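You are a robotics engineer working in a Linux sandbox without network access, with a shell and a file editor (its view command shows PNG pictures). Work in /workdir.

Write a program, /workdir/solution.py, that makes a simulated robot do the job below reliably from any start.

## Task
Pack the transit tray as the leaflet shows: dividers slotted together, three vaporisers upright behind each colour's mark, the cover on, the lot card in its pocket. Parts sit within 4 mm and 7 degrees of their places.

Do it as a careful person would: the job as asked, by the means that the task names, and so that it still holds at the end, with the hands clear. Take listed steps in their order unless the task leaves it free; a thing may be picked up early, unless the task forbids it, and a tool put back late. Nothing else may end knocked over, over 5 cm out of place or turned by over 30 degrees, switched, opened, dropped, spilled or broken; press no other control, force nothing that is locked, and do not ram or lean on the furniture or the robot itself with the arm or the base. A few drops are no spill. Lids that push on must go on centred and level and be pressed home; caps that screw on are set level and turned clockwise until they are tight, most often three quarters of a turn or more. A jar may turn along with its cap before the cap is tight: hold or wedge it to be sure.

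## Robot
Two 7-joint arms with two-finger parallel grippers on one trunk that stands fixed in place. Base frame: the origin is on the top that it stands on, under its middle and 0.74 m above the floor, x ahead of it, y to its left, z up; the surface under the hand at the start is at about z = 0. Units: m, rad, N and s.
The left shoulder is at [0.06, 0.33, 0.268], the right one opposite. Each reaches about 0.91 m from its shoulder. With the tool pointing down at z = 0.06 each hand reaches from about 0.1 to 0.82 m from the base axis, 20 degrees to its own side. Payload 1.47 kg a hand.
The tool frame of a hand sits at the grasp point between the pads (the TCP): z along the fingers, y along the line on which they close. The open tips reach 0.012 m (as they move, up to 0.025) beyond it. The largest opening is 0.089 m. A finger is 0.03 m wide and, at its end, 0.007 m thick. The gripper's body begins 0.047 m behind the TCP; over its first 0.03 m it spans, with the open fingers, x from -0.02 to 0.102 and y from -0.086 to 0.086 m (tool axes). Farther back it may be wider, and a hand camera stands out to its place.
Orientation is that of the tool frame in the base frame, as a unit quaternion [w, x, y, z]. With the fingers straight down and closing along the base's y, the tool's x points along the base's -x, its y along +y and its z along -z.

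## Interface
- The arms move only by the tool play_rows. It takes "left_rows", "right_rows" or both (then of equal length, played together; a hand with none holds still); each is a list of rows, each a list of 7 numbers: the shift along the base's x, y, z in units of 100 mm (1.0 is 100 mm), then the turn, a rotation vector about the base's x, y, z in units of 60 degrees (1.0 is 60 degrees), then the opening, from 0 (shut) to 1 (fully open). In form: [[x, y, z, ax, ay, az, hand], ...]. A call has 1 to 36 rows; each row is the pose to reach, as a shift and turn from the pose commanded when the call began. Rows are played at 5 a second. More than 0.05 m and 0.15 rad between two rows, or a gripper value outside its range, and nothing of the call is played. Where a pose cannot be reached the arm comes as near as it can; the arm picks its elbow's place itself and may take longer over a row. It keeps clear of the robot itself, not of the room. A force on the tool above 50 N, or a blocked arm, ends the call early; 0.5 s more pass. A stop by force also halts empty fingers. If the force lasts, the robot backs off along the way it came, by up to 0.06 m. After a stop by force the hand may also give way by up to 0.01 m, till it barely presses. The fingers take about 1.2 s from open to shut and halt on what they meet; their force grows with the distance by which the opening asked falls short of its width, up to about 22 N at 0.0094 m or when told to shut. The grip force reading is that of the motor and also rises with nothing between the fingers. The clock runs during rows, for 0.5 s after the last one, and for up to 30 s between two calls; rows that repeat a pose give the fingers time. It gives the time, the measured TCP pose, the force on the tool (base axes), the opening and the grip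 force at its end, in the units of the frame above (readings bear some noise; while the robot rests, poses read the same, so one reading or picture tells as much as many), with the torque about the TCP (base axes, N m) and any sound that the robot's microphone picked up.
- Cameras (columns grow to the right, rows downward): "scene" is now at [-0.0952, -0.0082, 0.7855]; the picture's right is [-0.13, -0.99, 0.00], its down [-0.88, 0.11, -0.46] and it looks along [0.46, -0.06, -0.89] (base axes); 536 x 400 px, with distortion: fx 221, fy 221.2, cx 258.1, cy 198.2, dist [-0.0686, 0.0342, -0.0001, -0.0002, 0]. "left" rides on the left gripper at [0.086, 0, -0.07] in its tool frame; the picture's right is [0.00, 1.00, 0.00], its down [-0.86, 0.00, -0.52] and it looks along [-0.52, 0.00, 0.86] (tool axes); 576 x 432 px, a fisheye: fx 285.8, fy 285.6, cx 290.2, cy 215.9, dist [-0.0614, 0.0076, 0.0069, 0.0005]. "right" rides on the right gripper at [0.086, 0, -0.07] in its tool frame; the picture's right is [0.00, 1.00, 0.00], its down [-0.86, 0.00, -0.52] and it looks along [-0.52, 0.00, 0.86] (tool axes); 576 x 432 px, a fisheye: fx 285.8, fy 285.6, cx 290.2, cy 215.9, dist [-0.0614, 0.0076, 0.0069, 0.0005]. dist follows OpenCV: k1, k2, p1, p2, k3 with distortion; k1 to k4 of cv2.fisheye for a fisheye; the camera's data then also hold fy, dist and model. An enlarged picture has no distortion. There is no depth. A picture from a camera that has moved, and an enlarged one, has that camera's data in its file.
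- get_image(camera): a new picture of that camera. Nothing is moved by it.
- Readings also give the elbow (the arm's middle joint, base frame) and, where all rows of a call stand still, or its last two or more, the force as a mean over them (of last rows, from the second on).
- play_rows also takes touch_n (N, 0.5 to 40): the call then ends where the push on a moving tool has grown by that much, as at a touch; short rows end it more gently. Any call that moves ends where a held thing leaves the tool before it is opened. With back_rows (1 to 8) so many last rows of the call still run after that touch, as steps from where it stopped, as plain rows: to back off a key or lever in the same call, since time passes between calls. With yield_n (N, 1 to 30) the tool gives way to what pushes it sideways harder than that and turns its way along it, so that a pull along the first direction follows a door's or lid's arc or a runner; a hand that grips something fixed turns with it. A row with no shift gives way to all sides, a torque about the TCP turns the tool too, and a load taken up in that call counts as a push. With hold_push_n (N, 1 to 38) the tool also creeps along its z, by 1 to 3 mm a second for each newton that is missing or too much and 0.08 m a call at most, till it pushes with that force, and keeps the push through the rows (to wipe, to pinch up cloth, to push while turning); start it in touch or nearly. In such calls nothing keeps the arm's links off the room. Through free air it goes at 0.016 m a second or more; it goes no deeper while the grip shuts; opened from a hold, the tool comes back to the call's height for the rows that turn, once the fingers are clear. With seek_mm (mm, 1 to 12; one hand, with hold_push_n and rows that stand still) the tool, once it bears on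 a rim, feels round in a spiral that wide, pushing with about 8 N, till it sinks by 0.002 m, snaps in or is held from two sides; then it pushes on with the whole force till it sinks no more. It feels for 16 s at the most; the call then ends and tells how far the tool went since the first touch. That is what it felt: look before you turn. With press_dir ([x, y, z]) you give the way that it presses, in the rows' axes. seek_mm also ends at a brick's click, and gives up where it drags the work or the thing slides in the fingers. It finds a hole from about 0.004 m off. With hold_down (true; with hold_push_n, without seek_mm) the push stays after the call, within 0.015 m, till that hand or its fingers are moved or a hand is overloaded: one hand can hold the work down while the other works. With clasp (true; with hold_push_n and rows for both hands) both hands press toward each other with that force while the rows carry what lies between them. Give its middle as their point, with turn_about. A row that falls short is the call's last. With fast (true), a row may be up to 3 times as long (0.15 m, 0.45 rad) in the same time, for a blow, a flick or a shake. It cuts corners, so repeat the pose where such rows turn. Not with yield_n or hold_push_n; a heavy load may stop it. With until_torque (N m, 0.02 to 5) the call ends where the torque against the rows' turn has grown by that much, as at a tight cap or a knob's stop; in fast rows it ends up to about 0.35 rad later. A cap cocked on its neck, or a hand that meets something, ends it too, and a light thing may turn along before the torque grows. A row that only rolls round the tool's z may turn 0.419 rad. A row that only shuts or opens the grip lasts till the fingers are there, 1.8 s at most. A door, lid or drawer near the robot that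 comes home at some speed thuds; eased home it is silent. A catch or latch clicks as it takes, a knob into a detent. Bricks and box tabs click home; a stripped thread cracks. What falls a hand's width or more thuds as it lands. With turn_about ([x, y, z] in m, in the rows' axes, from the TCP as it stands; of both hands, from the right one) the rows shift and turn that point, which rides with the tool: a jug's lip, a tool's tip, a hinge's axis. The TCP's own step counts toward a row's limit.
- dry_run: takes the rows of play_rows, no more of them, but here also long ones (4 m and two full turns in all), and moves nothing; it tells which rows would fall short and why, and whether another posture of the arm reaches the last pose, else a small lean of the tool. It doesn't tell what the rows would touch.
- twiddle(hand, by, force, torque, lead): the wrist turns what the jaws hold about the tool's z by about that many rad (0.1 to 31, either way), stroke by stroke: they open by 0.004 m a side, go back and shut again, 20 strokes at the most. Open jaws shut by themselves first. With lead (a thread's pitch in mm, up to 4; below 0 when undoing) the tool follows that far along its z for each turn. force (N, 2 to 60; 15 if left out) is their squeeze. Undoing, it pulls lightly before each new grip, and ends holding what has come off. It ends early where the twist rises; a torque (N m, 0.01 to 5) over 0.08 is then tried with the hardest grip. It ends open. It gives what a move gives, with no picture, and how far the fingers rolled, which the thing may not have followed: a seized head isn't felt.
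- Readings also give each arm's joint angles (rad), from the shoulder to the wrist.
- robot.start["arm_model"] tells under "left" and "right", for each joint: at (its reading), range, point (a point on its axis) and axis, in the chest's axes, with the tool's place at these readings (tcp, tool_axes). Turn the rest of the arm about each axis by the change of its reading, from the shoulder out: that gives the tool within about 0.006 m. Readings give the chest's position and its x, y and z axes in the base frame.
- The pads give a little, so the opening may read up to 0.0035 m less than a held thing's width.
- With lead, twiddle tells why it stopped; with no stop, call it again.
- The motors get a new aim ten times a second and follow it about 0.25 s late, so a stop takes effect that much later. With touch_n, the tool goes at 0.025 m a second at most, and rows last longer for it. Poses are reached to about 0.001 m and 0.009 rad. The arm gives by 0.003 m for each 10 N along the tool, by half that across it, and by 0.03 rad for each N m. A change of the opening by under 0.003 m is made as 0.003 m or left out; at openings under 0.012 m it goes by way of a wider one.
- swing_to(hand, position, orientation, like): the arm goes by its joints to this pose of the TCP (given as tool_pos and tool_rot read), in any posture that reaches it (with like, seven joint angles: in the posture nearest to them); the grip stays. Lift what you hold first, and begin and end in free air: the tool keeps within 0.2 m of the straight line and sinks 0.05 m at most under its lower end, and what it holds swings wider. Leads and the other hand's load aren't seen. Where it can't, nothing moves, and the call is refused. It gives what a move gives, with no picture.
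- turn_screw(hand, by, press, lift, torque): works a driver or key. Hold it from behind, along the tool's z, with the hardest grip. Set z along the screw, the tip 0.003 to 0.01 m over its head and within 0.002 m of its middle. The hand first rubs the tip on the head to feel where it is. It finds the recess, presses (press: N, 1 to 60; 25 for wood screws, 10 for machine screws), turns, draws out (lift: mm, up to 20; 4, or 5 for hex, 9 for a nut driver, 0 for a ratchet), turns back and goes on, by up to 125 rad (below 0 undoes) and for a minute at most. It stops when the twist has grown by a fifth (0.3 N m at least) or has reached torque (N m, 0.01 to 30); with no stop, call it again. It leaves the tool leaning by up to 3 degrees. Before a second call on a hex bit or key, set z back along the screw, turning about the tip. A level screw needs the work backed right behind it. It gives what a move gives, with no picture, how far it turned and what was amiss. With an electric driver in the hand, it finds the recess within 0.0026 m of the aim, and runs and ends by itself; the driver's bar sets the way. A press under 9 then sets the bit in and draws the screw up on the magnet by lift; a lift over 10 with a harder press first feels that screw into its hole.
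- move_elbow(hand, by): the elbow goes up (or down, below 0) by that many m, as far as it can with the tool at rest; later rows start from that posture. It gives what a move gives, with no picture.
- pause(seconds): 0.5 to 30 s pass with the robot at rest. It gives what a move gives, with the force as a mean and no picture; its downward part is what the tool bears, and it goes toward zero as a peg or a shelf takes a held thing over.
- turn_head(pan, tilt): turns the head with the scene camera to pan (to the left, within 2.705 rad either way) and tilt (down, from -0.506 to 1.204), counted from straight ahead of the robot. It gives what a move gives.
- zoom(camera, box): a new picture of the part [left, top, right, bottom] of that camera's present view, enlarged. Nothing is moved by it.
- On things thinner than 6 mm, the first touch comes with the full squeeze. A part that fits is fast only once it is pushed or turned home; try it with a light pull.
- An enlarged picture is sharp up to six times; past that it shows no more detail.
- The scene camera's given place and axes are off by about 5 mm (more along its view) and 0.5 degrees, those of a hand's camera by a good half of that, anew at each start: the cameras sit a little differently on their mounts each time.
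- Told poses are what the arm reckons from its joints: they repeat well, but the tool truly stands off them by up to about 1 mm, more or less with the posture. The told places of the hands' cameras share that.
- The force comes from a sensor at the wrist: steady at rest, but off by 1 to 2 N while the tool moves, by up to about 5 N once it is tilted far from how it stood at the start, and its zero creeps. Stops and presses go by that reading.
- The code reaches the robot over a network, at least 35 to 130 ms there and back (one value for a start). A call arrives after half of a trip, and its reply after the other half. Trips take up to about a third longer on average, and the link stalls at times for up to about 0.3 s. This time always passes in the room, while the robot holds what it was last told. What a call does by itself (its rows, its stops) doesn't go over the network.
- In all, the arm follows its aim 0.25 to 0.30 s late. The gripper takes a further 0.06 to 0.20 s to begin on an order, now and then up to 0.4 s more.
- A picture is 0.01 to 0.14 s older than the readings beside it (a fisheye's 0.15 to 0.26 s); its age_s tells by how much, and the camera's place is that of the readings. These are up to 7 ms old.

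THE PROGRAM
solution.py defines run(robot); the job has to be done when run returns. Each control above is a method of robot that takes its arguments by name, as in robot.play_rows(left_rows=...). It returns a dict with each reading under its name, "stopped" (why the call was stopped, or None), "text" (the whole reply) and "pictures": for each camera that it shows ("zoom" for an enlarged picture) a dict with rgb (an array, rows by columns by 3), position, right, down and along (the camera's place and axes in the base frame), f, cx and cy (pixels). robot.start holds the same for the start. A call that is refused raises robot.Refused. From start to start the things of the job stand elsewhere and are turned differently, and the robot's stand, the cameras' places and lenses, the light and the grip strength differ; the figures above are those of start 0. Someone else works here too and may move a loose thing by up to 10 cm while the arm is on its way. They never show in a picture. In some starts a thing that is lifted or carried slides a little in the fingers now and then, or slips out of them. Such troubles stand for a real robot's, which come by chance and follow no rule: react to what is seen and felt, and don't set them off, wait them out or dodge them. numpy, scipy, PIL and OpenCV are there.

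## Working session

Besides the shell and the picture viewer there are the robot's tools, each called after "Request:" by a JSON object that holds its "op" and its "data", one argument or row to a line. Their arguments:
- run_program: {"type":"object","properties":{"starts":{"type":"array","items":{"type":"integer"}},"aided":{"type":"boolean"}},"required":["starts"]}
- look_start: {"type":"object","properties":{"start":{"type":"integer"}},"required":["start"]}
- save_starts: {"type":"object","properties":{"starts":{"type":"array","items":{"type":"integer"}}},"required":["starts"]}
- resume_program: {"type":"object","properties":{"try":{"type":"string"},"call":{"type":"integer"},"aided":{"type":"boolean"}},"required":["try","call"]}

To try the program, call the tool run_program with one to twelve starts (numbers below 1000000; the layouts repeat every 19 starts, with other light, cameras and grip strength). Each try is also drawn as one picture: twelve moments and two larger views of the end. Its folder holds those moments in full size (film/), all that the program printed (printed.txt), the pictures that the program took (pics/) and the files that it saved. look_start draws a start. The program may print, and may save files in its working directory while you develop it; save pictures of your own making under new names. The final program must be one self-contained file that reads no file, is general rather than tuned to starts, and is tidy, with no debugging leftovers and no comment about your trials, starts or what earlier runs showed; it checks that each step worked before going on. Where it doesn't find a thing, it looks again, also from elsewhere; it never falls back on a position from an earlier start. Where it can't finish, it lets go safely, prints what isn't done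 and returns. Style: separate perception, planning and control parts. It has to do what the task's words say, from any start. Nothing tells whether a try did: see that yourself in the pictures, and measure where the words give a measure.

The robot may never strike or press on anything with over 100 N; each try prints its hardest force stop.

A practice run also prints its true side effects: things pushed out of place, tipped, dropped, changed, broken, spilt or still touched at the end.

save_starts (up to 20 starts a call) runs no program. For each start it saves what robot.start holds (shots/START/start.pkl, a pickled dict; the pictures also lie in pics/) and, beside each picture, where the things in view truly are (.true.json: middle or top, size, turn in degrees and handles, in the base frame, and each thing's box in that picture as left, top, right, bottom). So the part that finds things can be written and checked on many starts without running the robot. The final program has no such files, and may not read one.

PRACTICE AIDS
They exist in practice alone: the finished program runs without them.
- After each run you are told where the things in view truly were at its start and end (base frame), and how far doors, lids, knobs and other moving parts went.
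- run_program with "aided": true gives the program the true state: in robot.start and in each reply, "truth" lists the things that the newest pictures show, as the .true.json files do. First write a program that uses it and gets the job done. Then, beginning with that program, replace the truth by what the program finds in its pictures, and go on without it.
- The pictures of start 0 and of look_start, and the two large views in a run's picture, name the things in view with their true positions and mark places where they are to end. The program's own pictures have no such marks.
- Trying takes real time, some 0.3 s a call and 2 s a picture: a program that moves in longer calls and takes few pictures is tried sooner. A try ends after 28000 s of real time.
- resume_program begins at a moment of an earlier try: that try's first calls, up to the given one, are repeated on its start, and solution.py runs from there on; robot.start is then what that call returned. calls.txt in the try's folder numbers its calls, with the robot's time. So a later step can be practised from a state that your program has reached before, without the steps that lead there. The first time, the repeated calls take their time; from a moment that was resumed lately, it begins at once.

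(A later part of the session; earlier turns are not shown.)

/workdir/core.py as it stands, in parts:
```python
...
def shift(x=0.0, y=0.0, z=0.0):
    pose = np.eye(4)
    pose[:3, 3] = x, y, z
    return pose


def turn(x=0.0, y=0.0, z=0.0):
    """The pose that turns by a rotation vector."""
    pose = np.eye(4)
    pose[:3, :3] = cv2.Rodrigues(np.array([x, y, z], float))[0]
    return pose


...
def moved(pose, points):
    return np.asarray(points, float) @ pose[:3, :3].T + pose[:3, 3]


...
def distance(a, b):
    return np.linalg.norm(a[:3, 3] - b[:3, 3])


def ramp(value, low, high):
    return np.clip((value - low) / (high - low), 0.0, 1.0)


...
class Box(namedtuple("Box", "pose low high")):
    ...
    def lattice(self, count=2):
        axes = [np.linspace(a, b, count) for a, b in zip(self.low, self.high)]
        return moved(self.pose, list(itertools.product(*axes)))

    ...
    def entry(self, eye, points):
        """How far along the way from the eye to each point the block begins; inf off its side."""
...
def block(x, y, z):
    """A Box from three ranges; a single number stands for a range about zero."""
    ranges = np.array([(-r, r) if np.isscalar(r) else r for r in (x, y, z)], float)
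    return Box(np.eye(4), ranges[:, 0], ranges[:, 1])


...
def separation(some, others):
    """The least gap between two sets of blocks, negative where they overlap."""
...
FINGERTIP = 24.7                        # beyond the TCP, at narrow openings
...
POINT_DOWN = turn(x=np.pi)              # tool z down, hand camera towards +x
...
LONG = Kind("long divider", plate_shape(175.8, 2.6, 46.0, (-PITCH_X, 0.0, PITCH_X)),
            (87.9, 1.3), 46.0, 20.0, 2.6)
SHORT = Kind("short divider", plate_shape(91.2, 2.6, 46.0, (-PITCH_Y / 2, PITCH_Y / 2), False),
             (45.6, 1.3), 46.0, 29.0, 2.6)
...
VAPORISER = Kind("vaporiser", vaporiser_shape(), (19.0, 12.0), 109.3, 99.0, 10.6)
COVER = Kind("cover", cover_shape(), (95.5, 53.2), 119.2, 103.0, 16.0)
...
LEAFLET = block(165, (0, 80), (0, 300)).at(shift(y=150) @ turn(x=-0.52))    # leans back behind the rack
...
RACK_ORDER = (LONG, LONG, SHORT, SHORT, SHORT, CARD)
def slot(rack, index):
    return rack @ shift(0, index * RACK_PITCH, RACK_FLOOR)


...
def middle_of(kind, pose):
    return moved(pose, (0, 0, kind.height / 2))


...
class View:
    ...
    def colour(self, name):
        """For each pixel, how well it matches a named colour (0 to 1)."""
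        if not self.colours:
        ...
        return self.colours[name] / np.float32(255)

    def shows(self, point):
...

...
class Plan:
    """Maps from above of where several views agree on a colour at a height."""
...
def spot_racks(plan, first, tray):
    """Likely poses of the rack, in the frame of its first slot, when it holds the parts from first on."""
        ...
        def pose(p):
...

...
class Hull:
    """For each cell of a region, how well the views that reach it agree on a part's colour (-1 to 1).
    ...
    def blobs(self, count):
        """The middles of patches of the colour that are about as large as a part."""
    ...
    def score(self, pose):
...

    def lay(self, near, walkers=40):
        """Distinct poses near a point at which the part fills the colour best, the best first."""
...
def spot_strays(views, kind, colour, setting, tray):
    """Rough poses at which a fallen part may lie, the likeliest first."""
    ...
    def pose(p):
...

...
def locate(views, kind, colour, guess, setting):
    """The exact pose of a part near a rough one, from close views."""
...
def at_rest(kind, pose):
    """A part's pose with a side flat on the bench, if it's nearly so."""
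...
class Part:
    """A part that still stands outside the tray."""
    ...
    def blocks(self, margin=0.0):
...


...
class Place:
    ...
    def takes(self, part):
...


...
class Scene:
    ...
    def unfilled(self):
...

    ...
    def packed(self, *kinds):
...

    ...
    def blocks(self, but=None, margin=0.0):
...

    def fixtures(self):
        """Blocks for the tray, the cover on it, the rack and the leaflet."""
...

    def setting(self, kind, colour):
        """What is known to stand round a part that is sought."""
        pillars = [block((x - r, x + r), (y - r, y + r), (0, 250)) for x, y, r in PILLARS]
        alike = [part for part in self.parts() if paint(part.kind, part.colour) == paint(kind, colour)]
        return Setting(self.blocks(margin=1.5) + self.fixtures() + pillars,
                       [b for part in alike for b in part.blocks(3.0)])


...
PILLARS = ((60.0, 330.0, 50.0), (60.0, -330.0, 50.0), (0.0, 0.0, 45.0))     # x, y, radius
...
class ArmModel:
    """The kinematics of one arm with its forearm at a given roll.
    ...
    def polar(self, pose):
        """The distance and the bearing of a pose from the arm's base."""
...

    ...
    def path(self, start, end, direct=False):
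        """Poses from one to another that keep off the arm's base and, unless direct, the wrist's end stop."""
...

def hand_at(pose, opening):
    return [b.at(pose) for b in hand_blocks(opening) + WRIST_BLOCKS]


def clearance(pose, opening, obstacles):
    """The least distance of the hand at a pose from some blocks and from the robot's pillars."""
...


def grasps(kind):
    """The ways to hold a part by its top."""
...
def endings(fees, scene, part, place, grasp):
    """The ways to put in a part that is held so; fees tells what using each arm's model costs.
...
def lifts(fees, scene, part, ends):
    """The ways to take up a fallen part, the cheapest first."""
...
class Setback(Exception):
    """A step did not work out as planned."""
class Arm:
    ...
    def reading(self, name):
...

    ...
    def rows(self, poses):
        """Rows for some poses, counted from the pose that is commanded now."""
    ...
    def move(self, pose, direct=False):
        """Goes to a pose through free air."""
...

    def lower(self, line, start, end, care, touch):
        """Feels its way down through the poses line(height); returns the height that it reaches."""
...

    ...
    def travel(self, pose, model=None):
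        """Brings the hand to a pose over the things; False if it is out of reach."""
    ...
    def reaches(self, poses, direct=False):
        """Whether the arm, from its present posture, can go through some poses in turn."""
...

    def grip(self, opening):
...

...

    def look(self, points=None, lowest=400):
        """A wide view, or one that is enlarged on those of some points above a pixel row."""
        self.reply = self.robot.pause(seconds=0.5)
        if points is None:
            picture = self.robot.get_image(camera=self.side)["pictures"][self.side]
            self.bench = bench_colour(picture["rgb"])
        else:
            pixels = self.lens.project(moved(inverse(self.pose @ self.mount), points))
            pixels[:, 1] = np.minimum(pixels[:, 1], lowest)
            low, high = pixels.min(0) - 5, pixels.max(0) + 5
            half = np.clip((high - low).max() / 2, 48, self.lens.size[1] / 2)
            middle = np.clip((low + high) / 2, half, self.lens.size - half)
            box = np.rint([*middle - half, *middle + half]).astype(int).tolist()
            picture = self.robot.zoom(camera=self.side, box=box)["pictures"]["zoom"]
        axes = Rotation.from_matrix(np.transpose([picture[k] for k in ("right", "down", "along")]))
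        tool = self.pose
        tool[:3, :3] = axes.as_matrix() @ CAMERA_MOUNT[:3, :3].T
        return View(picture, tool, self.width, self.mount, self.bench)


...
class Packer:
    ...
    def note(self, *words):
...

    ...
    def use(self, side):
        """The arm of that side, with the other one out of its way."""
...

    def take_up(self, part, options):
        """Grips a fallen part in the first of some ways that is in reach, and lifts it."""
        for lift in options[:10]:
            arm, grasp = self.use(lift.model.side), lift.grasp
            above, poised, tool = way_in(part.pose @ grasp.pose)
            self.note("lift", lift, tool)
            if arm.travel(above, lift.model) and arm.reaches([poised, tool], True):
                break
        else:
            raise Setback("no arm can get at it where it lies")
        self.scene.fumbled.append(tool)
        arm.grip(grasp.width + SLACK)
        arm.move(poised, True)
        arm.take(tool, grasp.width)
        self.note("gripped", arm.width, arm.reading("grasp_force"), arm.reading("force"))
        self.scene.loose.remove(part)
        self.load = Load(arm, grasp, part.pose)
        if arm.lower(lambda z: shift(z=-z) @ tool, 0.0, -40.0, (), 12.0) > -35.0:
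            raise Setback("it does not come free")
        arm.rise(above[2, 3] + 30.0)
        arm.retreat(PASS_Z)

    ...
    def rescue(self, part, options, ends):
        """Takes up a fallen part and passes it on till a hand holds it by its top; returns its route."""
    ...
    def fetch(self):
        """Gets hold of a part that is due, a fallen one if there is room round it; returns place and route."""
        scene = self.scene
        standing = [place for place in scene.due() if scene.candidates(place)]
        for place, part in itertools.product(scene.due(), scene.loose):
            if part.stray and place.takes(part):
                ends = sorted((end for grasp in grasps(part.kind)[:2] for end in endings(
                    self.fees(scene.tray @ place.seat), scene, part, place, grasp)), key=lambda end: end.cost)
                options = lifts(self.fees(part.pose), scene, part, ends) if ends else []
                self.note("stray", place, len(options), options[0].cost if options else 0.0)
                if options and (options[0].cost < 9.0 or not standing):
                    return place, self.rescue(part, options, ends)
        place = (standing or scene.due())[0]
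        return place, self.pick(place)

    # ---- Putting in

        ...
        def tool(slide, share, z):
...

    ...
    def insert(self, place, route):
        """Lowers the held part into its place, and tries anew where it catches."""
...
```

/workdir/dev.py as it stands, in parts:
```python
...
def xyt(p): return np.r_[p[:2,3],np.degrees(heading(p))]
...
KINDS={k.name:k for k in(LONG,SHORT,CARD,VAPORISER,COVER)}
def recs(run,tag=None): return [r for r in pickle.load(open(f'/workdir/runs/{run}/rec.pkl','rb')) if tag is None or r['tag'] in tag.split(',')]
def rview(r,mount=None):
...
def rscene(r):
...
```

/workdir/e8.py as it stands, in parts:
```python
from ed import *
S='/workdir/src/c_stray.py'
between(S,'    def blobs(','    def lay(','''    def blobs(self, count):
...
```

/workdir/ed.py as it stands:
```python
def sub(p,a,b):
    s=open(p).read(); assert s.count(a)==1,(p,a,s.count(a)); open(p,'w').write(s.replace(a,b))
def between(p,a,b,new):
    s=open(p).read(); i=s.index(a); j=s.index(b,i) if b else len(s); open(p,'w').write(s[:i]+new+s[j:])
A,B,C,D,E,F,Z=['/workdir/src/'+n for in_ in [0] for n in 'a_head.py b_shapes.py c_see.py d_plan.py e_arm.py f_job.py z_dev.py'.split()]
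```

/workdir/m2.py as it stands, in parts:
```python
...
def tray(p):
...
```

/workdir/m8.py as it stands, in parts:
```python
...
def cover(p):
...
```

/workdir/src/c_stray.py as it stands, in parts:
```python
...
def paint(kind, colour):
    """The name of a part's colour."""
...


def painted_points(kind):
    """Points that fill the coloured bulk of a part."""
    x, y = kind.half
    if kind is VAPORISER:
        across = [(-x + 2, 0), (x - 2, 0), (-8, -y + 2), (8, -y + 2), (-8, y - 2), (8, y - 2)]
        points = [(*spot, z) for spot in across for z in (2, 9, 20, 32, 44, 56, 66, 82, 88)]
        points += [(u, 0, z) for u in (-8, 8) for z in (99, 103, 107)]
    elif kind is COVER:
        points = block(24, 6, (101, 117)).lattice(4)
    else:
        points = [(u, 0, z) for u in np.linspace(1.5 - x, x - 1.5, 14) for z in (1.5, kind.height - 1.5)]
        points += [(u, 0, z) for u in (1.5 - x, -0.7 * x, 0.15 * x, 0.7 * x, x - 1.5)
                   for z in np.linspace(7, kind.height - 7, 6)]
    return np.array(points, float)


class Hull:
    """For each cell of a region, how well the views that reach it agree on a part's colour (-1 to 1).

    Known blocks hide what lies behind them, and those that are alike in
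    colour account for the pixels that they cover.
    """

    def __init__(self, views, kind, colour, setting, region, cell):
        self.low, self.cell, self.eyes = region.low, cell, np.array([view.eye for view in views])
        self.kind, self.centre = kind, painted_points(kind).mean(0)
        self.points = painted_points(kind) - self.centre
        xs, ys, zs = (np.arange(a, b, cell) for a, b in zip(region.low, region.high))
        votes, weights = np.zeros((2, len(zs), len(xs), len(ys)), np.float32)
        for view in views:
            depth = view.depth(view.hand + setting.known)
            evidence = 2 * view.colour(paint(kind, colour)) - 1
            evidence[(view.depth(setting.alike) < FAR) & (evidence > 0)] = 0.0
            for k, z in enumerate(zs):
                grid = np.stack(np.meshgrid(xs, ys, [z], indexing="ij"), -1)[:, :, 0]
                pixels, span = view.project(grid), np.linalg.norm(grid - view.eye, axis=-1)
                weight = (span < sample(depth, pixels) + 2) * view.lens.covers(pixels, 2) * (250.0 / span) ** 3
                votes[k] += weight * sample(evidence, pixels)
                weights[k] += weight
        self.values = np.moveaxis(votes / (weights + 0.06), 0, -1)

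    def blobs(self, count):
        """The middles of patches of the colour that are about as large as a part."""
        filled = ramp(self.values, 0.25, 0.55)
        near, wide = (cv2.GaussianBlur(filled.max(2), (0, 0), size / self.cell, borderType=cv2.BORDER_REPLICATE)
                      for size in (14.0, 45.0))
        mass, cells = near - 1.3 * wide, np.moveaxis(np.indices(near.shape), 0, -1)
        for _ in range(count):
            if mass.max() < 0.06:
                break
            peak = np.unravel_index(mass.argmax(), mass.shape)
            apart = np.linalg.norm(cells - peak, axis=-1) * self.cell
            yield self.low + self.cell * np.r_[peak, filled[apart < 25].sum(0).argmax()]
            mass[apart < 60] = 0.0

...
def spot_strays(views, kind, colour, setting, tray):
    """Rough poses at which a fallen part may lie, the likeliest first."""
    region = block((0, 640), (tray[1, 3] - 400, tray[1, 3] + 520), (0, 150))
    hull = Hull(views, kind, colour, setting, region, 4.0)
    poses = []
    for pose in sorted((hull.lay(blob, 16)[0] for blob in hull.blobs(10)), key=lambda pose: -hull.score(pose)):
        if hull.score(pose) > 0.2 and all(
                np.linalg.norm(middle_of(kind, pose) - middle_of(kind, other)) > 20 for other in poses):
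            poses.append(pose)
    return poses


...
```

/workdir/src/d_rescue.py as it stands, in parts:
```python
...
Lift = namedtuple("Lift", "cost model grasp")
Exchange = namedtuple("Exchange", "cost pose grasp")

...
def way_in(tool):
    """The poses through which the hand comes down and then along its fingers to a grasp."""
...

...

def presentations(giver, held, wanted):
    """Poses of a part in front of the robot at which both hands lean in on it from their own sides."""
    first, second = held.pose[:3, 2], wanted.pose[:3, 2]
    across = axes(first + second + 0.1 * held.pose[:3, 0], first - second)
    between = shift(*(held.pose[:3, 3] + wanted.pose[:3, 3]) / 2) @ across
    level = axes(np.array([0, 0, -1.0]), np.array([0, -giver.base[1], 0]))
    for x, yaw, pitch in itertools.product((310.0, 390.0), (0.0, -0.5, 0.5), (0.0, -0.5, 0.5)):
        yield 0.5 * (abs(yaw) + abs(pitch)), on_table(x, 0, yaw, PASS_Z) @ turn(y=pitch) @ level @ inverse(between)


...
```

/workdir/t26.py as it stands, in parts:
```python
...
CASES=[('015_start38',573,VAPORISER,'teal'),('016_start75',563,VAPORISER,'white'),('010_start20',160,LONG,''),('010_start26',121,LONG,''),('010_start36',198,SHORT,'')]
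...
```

View /workdir/v/m.jpg

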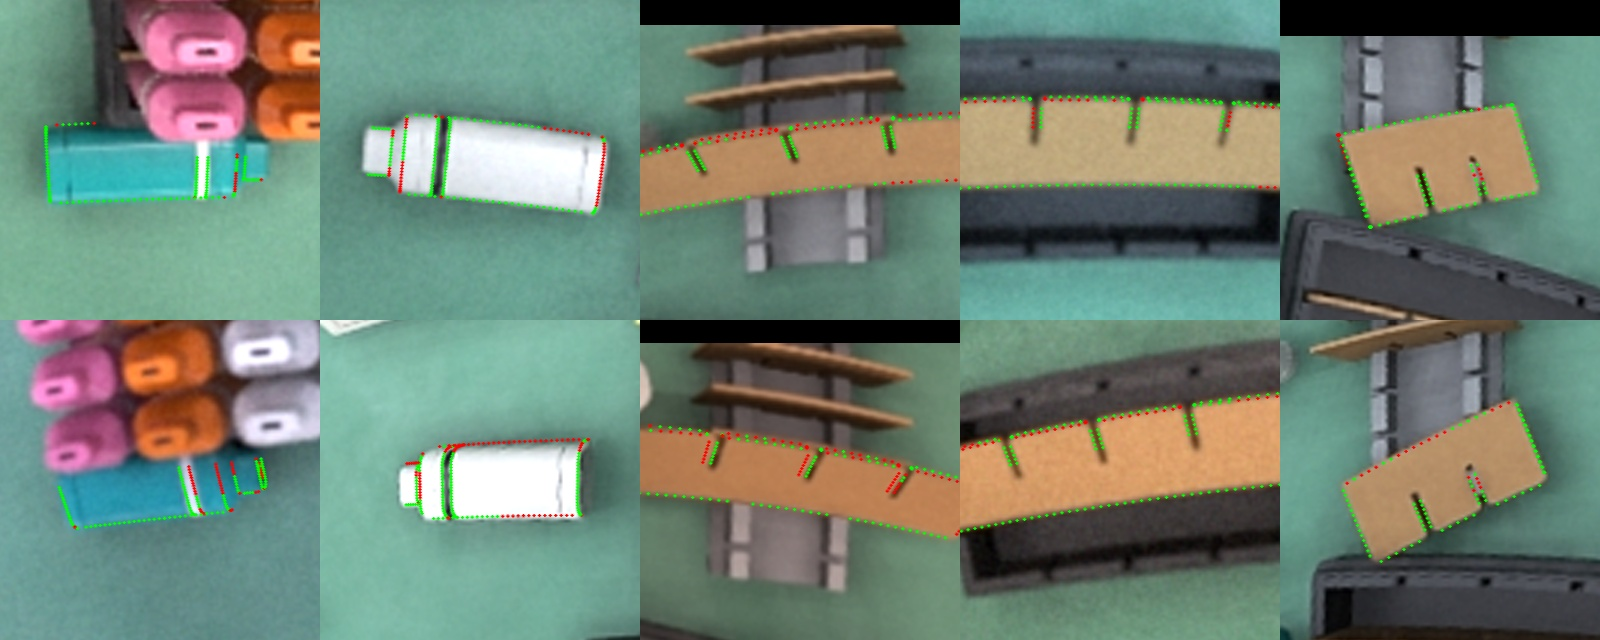

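```bash
cd /workdir && cat > mkcases.py <<'EOF'
from dev import *
from t26 import CASES
out=[]
def plain(sc,part,name,first):
    return dict(name=name,first=first,state=dict(tray=sc.tray,rack=sc.rack,loose=[(p.kind.name,p.pose,p.colour,p.slot,p.stray) for p in sc.loose],marks=[p.colour for p in sc.places if p.colour][::3],filled=[p.filled for p in sc.places]),kind=part.kind.name,colour=part.colour,pose=part.pose)
for run,call,kind,col in CASES:
    R=recs(run,'survey');calls=sorted(set(r['call'] for r in R));r0=[r for r in R if r['call']==calls[0]];V0=[rview(r) for r in r0];s0=rscene(r0[0])
    rack=spot_racks(Plan(V0),0,s0.tray)[0]
    rs=[r for r in R if r['call']==call];V=[rview(r) for r in rs];sc=rscene(rs[0]);first=len(sc.packed(LONG,SHORT));sc.rack=rack
    sc.loose=[p for p in sc.loose if p.kind in(VAPORISER,COVER)]+[Part(RACK_ORDER[k],slot(rack,k)) for k in range(first+(kind is not VAPORISER),6)]
    S=sc.setting(kind,col);g=spot_strays(V,kind,col,S,sc.tray)[0];mid=middle_of(kind,g)
    near=sorted((v for v in V if v.shows(mid)),key=lambda v:np.linalg.norm(v.eye-mid))[:4];f=locate(near,kind,col,g,S)
    s=int(run.split('start')[1])%19;st=pickle.load(open(f'shots/{s}/start.pkl','rb'));st.pop('pictures')
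    out.append(plain(sc,Part(kind,at_rest(kind,f.pose),col),f'{run}@{call}',st));print(out[-1]['name'],f.quality)
for d in sorted(glob.glob('runs/02[1-9]_*')+glob.glob('runs/03*')):
    run=d[5:];R=recs(run);st=[r for r in R if r['tag']=='first'][0]['start'];seen=[]
    for r in R:
        if r['tag']=='seek' and r['setting'][0] and r['fit'][1]>0.5 and not any(np.linalg.norm(middle_of(KINDS[r['kind']],r['fit'][0])-m)<6 for m in seen):
            k=KINDS[r['kind']];seen.append(middle_of(k,r['fit'][0]))
            out.append(plain(rscene(r),Part(k,at_rest(k,r['fit'][0]),r['colour']),f"{run}@{r['call']}",st));print(out[-1]['name'],r['kind'],r['fit'][1])
pickle.dump(out,open('cases.pkl','wb'))
EOF
cat > t31.py <<'EOF'
from dev import *
def load(c):
    sc=rscene(c);part=Part(KINDS[c['kind']],c['pose'],c['colour'],stray=True);sc.loose.append(part)
    M={x:(ArmModel(c['first'],x),ArmModel(c['first'],x,2.8)) for x in('left','right')}
    def fees(pose): return {m:0.8*bool(m.forearm) for p,r in M.values() for m in ([p,r] if p.polar(pose)[0]<280 else [p])}
    pl=[p for p in sc.unfilled() if p.takes(part)][0]
    ends=sorted((e for g in grasps(part.kind)[:2] for e in endings(fees(sc.tray@pl.seat),sc,part,pl,g)),key=lambda e:e.cost)
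    return sc,part,M,fees,pl,ends
CS=pickle.load(open('cases.pkl','rb'))
if __name__=='__main__':
  for i,c in enumerate(CS):
    if len(sys.argv)>1 and str(i) not in sys.argv[1:]: continue
    sc,part,M,fees,pl,ends=load(c);t=time.time();L=lifts(fees(part.pose),sc,part,ends)
    o='%2d %-16s %-16s %s up %s n=%d'%(i,c['name'],pl,middle_of(part.kind,part.pose).round(),part.pose[2,:3],len(L))
    if L:
        l=L[0];tool=part.pose@l.grasp.pose
        o+=' %s w%.0f c%.1f tilt %.0f tips %s dir %s'%(l.model.side,l.grasp.width,l.cost,np.degrees(np.arccos(min(1,-tool[2,2]))),moved(l.grasp.pose,(0,0,FINGERTIP)).round(),l.grasp.pose[:3,2])
    print(o,'%.0fs'%(time.time()-t),flush=True)
EOF
python3 mkcases.py >/dev/null && python3 t31.py
```

```text
 0 015_start38@573  teal vaporiser   [204.  -2.  13.] up [0.18 0.98 0.03] n=0 0s
 1 016_start75@563  white vaporiser  [430.  45.  11.] up [0.04 1.   0.03] n=80 left w38 c2.4 tilt 3 tips [ 0. -8. 14.] dir [ 0. -1.  0.] 1s
 2 010_start20@160  long divider     [369. -67.  36.] up [-0.02  0.57  0.82] n=39 right w3 c7.7 tilt 35 tips [-74.   0.  25.] dir [ 0.  0. -1.] 3s
 3 010_start26@121  long divider     [273. -42.  45.] up [-0.    0.92  0.39] n=42 left w46 c3.5 tilt 23 tips [-45.  -8.  23.] dir [-0. -1.  0.] 1s
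 4 010_start36@198  short divider    [ 376. -278.   22.] up [ 0.12  0.99 -0.01] n=8 right w46 c7.7 tilt 7 tips [-39.  -3.  23.] dir [-0. -1.  0.] 1s
 5 021_start0@147   long divider     [352. -63.  23.] up [-0.  0.  1.] n=120 left w3 c7.5 tilt 0 tips [-74.   0.  25.] dir [ 0.  0. -1.] 2s
 6 021_start0@331   short divider    [383. -77.  20.] up [ 0.  1. -0.] n=16 left w46 c4.7 tilt 0 tips [39. -3. 23.] dir [-0. -1.  0.] 0s
 7 021_start0@527   pink vaporiser   [350.  46.  19.] up [ 0.96 -0.27 -0.  ] n=0 1s
 8 021_start0@618   pink vaporiser   [203.  14.  12.] up [ 0.  1. -0.] n=0 1s
 9 021_start14@133  long divider     [ 335. -306.   16.] up [ 0.   -0.7   0.71] n=0 1s
10 021_start9@147   long divider     [303. -72.  13.] up [ 0.01 -0.87 -0.48] n=0 0s
```

```bash
cd /workdir && cat > t32.py <<'EOF'
# finder on all recorded surveys with a stray
from dev import *
from t26 import CASES
T={'015_start38':(204,-2,13),'016_start75':(430,45,11),'010_start20':(369,-67,36),'010_start26':(273,-42,45),'010_start36':(376,-278,22)}
def cases():
    for run,call,kind,col in CASES:
        R=recs(run,'survey');calls=sorted(set(r['call'] for r in R));r0=[r for r in R if r['call']==calls[0]];V0=[rview(r) for r in r0];s0=rscene(r0[0])
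        rack=spot_racks(Plan(V0),0,s0.tray)[0]
        rs=[r for r in R if r['call']==call];sc=rscene(rs[0]);first=len(sc.packed(LONG,SHORT));sc.rack=rack
        sc.loose=[p for p in sc.loose if p.kind in(VAPORISER,COVER)]+[Part(RACK_ORDER[k],slot(rack,k)) for k in range(first+(kind is not VAPORISER),6)]
        yield run,rs,sc,kind,col,T[run]
    for run,after,kind,col,at in (('021_start0',147,LONG,'',(352,-63,23)),('021_start0',331,SHORT,'',(383,-77,20)),('021_start0',527,VAPORISER,'pink',(350,46,19)),('021_start14',133,LONG,'',(335,-306,16)),('021_start9',147,LONG,'',(303,-72,13)),('021_start3',125,LONG,'',(341,-119,23))):
        R=recs(run,'survey');call=max(r['call'] for r in R if r['call']<after);rs=[r for r in R if r['call']==call]
        yield run,rs,rscene(rs[0]),kind,col,at
if __name__=='__main__':
    if not os.path.exists('find.pkl'):
        pickle.dump([(run,rs,dict(state=dict(tray=sc.tray,rack=sc.rack,loose=[(p.kind.name,p.pose,p.colour,p.slot,p.stray) for p in sc.loose],marks=[p.colour for p in sc.places if p.colour][::3],filled=[p.filled for p in sc.places])),k.name,c,at) for run,rs,sc,k,c,at in cases()],open('find.pkl','wb'))
    for run,rs,st,k,col,at in pickle.load(open('find.pkl','rb')):
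        sc=rscene(st);kind=KINDS[k];V=[rview(r) for r in rs];S=sc.setting(kind,col);t=time.time()
        region=block((0,640),(sc.tray[1,3]-400,sc.tray[1,3]+520),(0,150));H=Hull(V,kind,col,S,region,4.0)
        B=list(H.blobs(10));P=[H.lay(b,16)[0] for b in B]
        print(run,k,' '.join('%s%.2f'%('*' if np.linalg.norm(middle_of(kind,p)-at)<25 else '',H.score(p)) for p in P),'%.0fs'%(time.time()-t),flush=True)
EOF
python3 t32.py
```

```text
015_start38 vaporiser *0.67 *0.67 2s
016_start75 vaporiser 0.76 *0.88 0.61 0.76 0.29 0.84 -0.06 0.30 0.52 0.76 3s
010_start20 long divider 0.02 *0.51 *0.51 *0.52 -0.08 -0.09 0.08 0.07 0.14 0.08 3s
010_start26 long divider *0.54 *0.54 *0.59 -0.26 -0.08 0.01 0.00 0.07 0.34 0.02 3s
010_start36 short divider *0.78 0.48 0.00 0.06 0.48 0.05 0.00 0.13 *0.78 0.16 3s
021_start0 long divider 0.01 -0.18 -0.01 0.07 -0.06 0.06 0.00 *0.27 *0.27 0.03 3s
021_start0 short divider *0.78 0.12 0.03 0.06 0.09 0.09 0.02 *0.73 0.07 0.03 3s
021_start0 vaporiser *0.79 *0.79 0.02 2s
021_start14 long divider *0.74 *0.75 0.19 -0.13 -0.12 0.08 0.02 -0.22 -0.10 0.08 3s
021_start9 long divider *0.73 *0.73 0.08 -0.13 -0.19 -0.11 0.10 0.00 *0.73 0.08 3s
021_start3 long divider -0.10 -0.08 0.06 0.01 0.05 -0.13 -0.13 0.00 0.06 0.00 3s
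```

```bash
cd /workdir && cat > e1.py <<'EOF'
from ed import *
S='/workdir/src/c_stray.py'
sub(S,"""            evidence = 2 * view.colour(paint(kind, colour)) - 1
""","""            evidence = 2 * cv2.dilate(view.colour(paint(kind, colour)), np.ones((slack, slack))) - 1
""")
sub(S,"def __init__(self, views, kind, colour, setting, region, cell):","def __init__(self, views, kind, colour, setting, region, cell, slack=1):")
sub(S,"""        near, wide = (cv2.GaussianBlur(filled.max(2), (0, 0), size / self.cell, borderType=cv2.BORDER_REPLICATE)
""","""        thickness = np.minimum(filled.sum(2), 8.0) / 3
        near, wide = (cv2.GaussianBlur(thickness, (0, 0), size / self.cell, borderType=cv2.BORDER_REPLICATE)
""")
sub(S,"hull = Hull(views, kind, colour, setting, region, 4.0)","hull = Hull(views, kind, colour, setting, region, 4.0, 3)")
sub(D,"""                       [b for part in alike for b in part.blocks(3.0)])""","""                       [b for part in alike for b in part.blocks(3.0)] + [LEAFLET.at(self.rack)])""")
EOF
cp -r src v/src_pre_drag; python3 e1.py; sed -i 's/region,4.0)/region,4.0,3)/' t32.py; python3 t32.py
```

```text
015_start38 vaporiser *0.79 *0.80 2s
016_start75 vaporiser 0.82 *0.96 0.61 0.24 0.88 *0.96 0.01 0.32 0.82 0.62 3s
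010_start20 long divider 0.03 *0.62 *0.62 *0.62 -0.03 -0.05 0.12 0.20 0.01 3s
010_start26 long divider *0.62 *0.61 -0.13 -0.12 *0.60 0.06 0.00 0.41 0.00 0.05 3s
010_start36 short divider *0.88 0.50 0.20 0.24 0.50 0.25 0.29 0.01 *0.88 0.00 3s
021_start0 long divider 0.03 0.03 0.00 -0.08 0.04 *0.48 0.05 *0.48 *0.41 0.05 3s
021_start0 short divider *0.91 0.22 0.17 *0.91 0.19 *0.90 0.18 0.13 0.14 3s
021_start0 vaporiser *0.89 *0.89 2s
021_start14 long divider *0.83 *0.83 0.22 *0.83 -0.01 0.00 0.02 0.01 -0.02 0.07 3s
021_start9 long divider *0.83 *0.83 0.13 0.01 -0.07 -0.08 0.01 0.00 0.06 0.05 3s
021_start3 long divider 0.06 -0.03 -0.01 0.06 0.03 0.06 0.01 *0.42 0.00 *0.42 4s
```

```bash
cd /workdir && sed -i 's/region,4.0)/region,4.0,3)/' t30.py && python3 t30.py 021_start3 124 "long divider"; python3 - <<'EOF'
import sys; sys.path.insert(0,'/workdir')
from dev import *
rs=[r for r in recs('021_start3','survey') if r['call']==124];sc=rscene(rs[0])
print([(p.colour or p.kind.name,p.pose[:2,3].round().tolist()) for p in sc.loose],xyt(sc.rack),xyt(sc.tray))
EOF
```

```text
[ 364.   -450.15   48.  ] [ 362.66 -379.22   55.99] [-0.    0.06 -1.  ] 0.06
[ 304.   -514.15   24.  ] [ 311.81 -499.14   24.58] [-0.02 -0.   -1.  ] -0.03
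[436.   173.85  72.  ] [451.33 210.31  63.2 ] [ 0.02 -0.52 -0.86] -0.01
[200.   121.85  80.  ] [225.34  75.76  79.57] [-0.24  0.52  0.82] 0.06
[ 44.   401.85 120.  ] [ 56.45 345.09  74.41] [0.96 0.03 0.28] 0.03
[232.    49.85  80.  ] [225.04  76.85  81.41] [-0.22  0.49  0.84] 0.06
[ 496.   -114.15   56.  ] [552.78 -76.34  21.81] [ 0.06 -0.16  0.98] 0.01
[340.   -66.15  12.  ] [ 343.98 -118.49   30.41] [ 0.   -0.08  1.  ] 0.42
[560.   125.85  52.  ] [606.57 104.87 106.17] [-0.51  0.03  0.86] 0.00
[ 344.   -126.15   32.  ] [ 343.92 -119.13   28.63] [ 0.   -0.08  1.  ] 0.42
[('long divider', [401.0, -133.0]), ('short divider', [425.0, -129.0]), ('short divider', [448.0, -124.0]), ('short divider', [472.0, -120.0]), ('lot card', [496.0, -116.0]), ('cover', [338.0, -305.0]), ('pink', [451.0, 270.0]), ('pink', [370.0, 168.0]), ('pink', [188.0, 212.0]), ('orange', [438.0, 185.0]), ('orange', [222.0, 46.0]), ('orange', [190.0, 122.0]), ('white', [360.0, 100.0]), ('white', [273.0, 162.0]), ('white', [410.0, 53.0]), ('teal', [295.0, 285.0]), ('teal', [272.0, 100.0]), ('teal', [274.0, 223.0])] [ 377.54 -137.01  -79.98] [ 238.39 -114.15   59.15]
```

View /workdir/v/m.jpg

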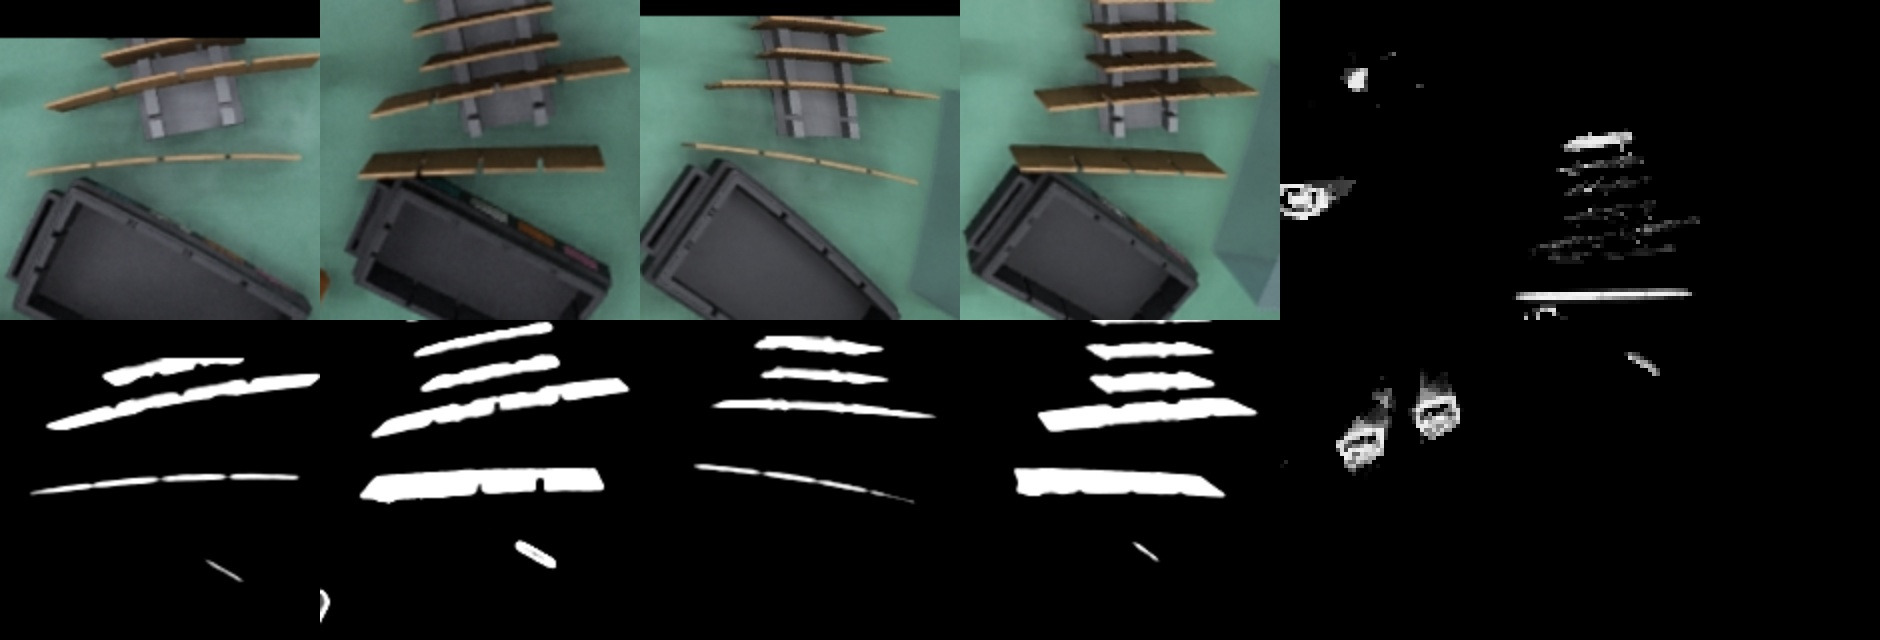

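```bash
cd /workdir && cat > e1.py <<'EOF'
from ed import *
S='/workdir/src/c_stray.py'
sub(S,'''def painted_points(kind):''','''def confusable(one, other):
    return one == other or {one, other} <= {"brown", "orange", "yellow"}


def painted_points(kind):''')
sub(D,"if paint(part.kind, part.colour) == paint(kind, colour)]","if confusable(paint(part.kind, part.colour), paint(kind, colour))]")
sub(S,"hull.blobs(10)","hull.blobs(14)")
sub(S,"""    Known blocks hide what lies behind them, and those that are alike in
    colour account for the pixels that they cover.
""","""    Known blocks hide what lies behind them, and those that are alike in
    colour account for the pixels that they cover. Each coloured pixel is
    widened to slack pixels, so that thin things don't fall between the cells.
""")
EOF
python3 e1.py; sed -i 's/blobs(10)/blobs(14)/' t32.py; python3 t32.py
```

```text
015_start38 vaporiser *0.79 *0.80 3s
016_start75 vaporiser 0.82 *0.96 0.61 0.24 0.88 *0.96 0.01 0.32 0.82 0.62 0.53 0.58 0.82 *0.83 4s
010_start20 long divider 0.03 *0.62 *0.62 *0.62 0.00 *0.61 3s
010_start26 long divider *0.62 *0.62 *0.62 -0.13 0.00 0.05 0.00 -0.03 0.05 3s
010_start36 short divider *0.88 0.50 0.50 0.01 *0.88 0.00 *0.88 3s
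021_start0 long divider 0.03 *0.48 0.05 *0.48 *0.41 0.05 0.00 -0.18 3s
021_start0 short divider *0.91 0.22 *0.91 0.13 0.14 *0.89 3s
021_start0 vaporiser *0.89 *0.89 2s
021_start14 long divider *0.83 *0.83 0.22 *0.83 0.00 -0.02 0.00 0.15 3s
021_start9 long divider *0.83 *0.83 0.13 0.00 0.06 0.05 *0.83 0.16 3s
021_start3 long divider 0.06 -0.03 0.03 *0.42 0.00 *0.42 *0.42 0.00 0.00 -0.02 0.26 4s
```

```bash
cd /workdir && cat > e1.py <<'EOF'
from ed import *
S='/workdir/src/c_stray.py';R='/workdir/src/d_rescue.py'
sub(S,"""    for pose in sorted((hull.lay(blob, 16)[0] for blob in hull.blobs(14)), key=lambda pose: -hull.score(pose)):
""","""    for pose in sorted((hull.lay(blob, 16)[0] for blob in hull.blobs(14)),
                       key=lambda pose: 0.2 * ramp(distance(pose, tray), 250.0, 600.0) - hull.score(pose)):
""")
sub(R,'''Exchange = namedtuple''','''Drag = namedtuple("Drag", "cost model tool way")
Exchange = namedtuple''')
sub(R,'''def presentations(''','''def way_out(part, obstacles):
    """The level shift that frees a part best from the things round it."""
    def room(way):
        return separation([b.at(shift(*way)) for b in part.blocks()], obstacles)

    middle, tight, ways = middle_of(part.kind, part.pose), min(room((0, 0, 0)), 0.0), []
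    for angle, length in itertools.product(np.arange(24) * np.pi / 12, (40.0, 65.0, 90.0)):
        way = length * np.array([np.cos(angle), np.sin(angle), 0.0])
        gaps = [room(way * t) for t in (0.1, 0.25, 0.5, 0.75, 1.0)]
        remote = ramp(abs(middle[0] + way[0] - 330.0), 100.0, 250.0)
        ways.append((min(*gaps, tight) + 0.3 * min(gaps[-1], 35.0) + 0.1 * gaps[1] - length / 30 - 5 * remote, way))
    return max(ways, key=lambda choice: choice[0])[1]


def drags(fees, scene, part):
    """The ways to draw a part into the open with the shut fingers pressed on it, the cheapest first."""
    obstacles, middle = scene.blocks(but=part) + scene.fixtures(), middle_of(part.kind, part.pose)
    way, found = way_out(part, obstacles + pillar_blocks()), []
    over = 100.0 * (1 - min(b.entry(middle + (0, 0, 100.0), middle[None])[0] for b in part.blocks()))
    for yaw, lean, offset in itertools.product(np.arange(8) * np.pi / 4, (0.0, 0.25, 0.5), (0.0, 6.0)):
        spot = middle + (0, 0, over) + offset * way / np.linalg.norm(way)
        slant = lean * np.cross((0, 0, 1), way) / np.linalg.norm(way)
        tool = shift(*spot) @ turn(*slant) @ turn(z=np.arctan2(way[1], way[0]) + yaw) @ shift(z=FINGERTIP) @ POINT_DOWN
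        poses = [shift(*way * t) @ tool for t in (0.0, 0.5, 1.0)] + way_in(tool)[:2]
        gap = min(clearance(pose, 0.0, obstacles) for pose in poses)
        for model, fee in fees.items() if gap > 0.0 else ():
            cost = fee + 3 * lean + 0.1 * offset + 3 * ramp(gap, 8.0, 0.0) + max(map(model.strain, poses[::2]))
            if np.isfinite(cost):
                found.append(Drag(cost, model, tool, way))
    return sorted(found, key=lambda drag: drag.cost)


def presentations(''')
sub(D,"""        pillars = [block((x - r, x + r), (y - r, y + r), (0, 250)) for x, y, r in PILLARS]
""","")
sub(D,"self.fixtures() + pillars,","self.fixtures() + pillar_blocks(),")
sub(D,'''def hand_at(pose, opening):''','''def pillar_blocks():
    return [block((x - r, x + r), (y - r, y + r), (0, 250)) for x, y, r in PILLARS]


def hand_at(pose, opening):''')
sub(E,'''    def look(self''','''    def wipe(self, way, force):
        """Shifts the fingertips while they press down on something."""
        poses = [shift(*way * t) @ self.aim for t in np.r_[np.zeros(4), np.linspace(0.0, 1.0, 32) ** 1.5]]
        self.reply = self.robot.play_rows(**self.rows(poses), hold_push_n=force, press_dir=[0, 0, -1])
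        self.aim = self.pose

    def look(self''')
between(F,"    def take_up(self","        self.scene.fumbled.append(tool)",'''    def first_in_reach(self, options, poses):
        """Brings a hand to the first of the poses(option) of an option whose others it can reach from there."""
        for option in options[:10]:
            arm, (above, *others) = self.use(option.model.side), poses(option)
            if arm.travel(above, option.model) and arm.reaches(others, True):
                return arm, option
        raise Setback("no arm can get at it where it lies")

    def draw_clear(self, part):
        """Draws a fallen part away from the things that leave the fingers no room."""
        arm, drag = self.first_in_reach(drags(self.fees(part.pose), self.scene, part),
                                        lambda drag: way_in(drag.tool) + [shift(*drag.way) @ drag.tool])
        self.note("drag", drag.model.side, drag.cost, drag.tool[:3, 3], drag.tool[:3, 2], drag.way)
        arm.grip(0.0)
        arm.move(way_in(drag.tool)[1], True)
        left = arm.lower(lambda z: drag.tool @ shift(z=-z), 45.0, -6.0, (18.0, 12.0, 6.0, 0.0), 2.0)
        self.note("touched", left, arm.reply["stopped"], arm.reading("force"))
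        arm.wipe(drag.way, 4.0)
        self.note("wiped", arm.pose[:3, 3], arm.reply["stopped"], arm.reading("force"))
        arm.move(arm.aim @ shift(z=-45.0), True)

    def take_up(self, part, options):
        """Grips a fallen part in the first of some ways that is in reach, and lifts it."""
        arm, lift = self.first_in_reach(options, lambda lift: way_in(part.pose @ lift.grasp.pose))
        grasp = lift.grasp
        above, poised, tool = way_in(part.pose @ grasp.pose)
        self.note("lift", lift, tool)
''')
sub(F,'''                    return place, self.rescue(part, options, ends)
''','''                    return place, self.rescue(part, options, ends)
                if ends and not options:
                    self.draw_clear(part)
                    raise Setback("it lay too close to other things to be gripped")
''')
EOF
python3 e1.py; cat > t33.py <<'EOF'
from t31 import *
ims=[]
for i in map(int,sys.argv[1:]):
    sc,part,M,fees,pl,ends=load(CS[i]);t=time.time();G=drags(fees(part.pose),sc,part)
    print(i,len(G),'%.0fs'%(time.time()-t),*( (G[0].model.side,'%.1f'%G[0].cost,G[0].tool[:3,3],G[0].tool[:3,2],G[0].way) if G else ()))
    im=np.full((480,480,3),255,np.uint8);c=middle_of(part.kind,part.pose)
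    def draw(bs,col):
        for b in bs:
            p=b.lattice();cv2.polylines(im,[cv2.convexHull(np.int32(np.c_[240-(p[:,1]-c[1])*1.4,240-(p[:,0]-c[0])*1.4]))],True,col,1,cv2.LINE_AA)
    draw(sc.blocks(but=part)+sc.fixtures()+pillar_blocks(),(90,90,90));draw(part.blocks(),(0,0,255))
    if G:
        draw([b.at(shift(*G[0].way)) for b in part.blocks()],(0,160,0));draw(hand_at(G[0].tool,0)[:2],(255,0,0));part.pose=shift(*G[0].way)@part.pose
        L=lifts(fees(part.pose),sc,part,ends);print('   then',len(L),L[0].cost if L else '')
    ims.append(im)
cv2.imwrite('v/m.jpg',np.hstack(ims))
EOF
python3 t33.py 0 7 8 9 10
```

```text
0 14 1s left 1.4 [192.44  -4.72  49.21] [ 0.24  0.06 -0.97] [-38.64 -10.35   0.  ]
   then 29 3.0711462846048363
7 16 1s left 0.6 [350.2   46.46  63.35] [-0.  0. -1.] [-23.29  86.93   0.  ]
   then 80 4.0032878223607895
8 66 1s right 0.0 [202.88  14.32  48.7 ] [-0.  0. -1.] [-45.   -77.94   0.  ]
   then 89 2.367477392927448
9 73 1s right 0.0 [ 335.04 -305.8    43.02] [ 0. -0. -1.] [ 0. 40.  0.]
   then 0 
10 38 1s right 1.6 [302.81 -72.16  39.49] [ 0. -0. -1.] [ -0. -40.   0.]
   then 0 
```

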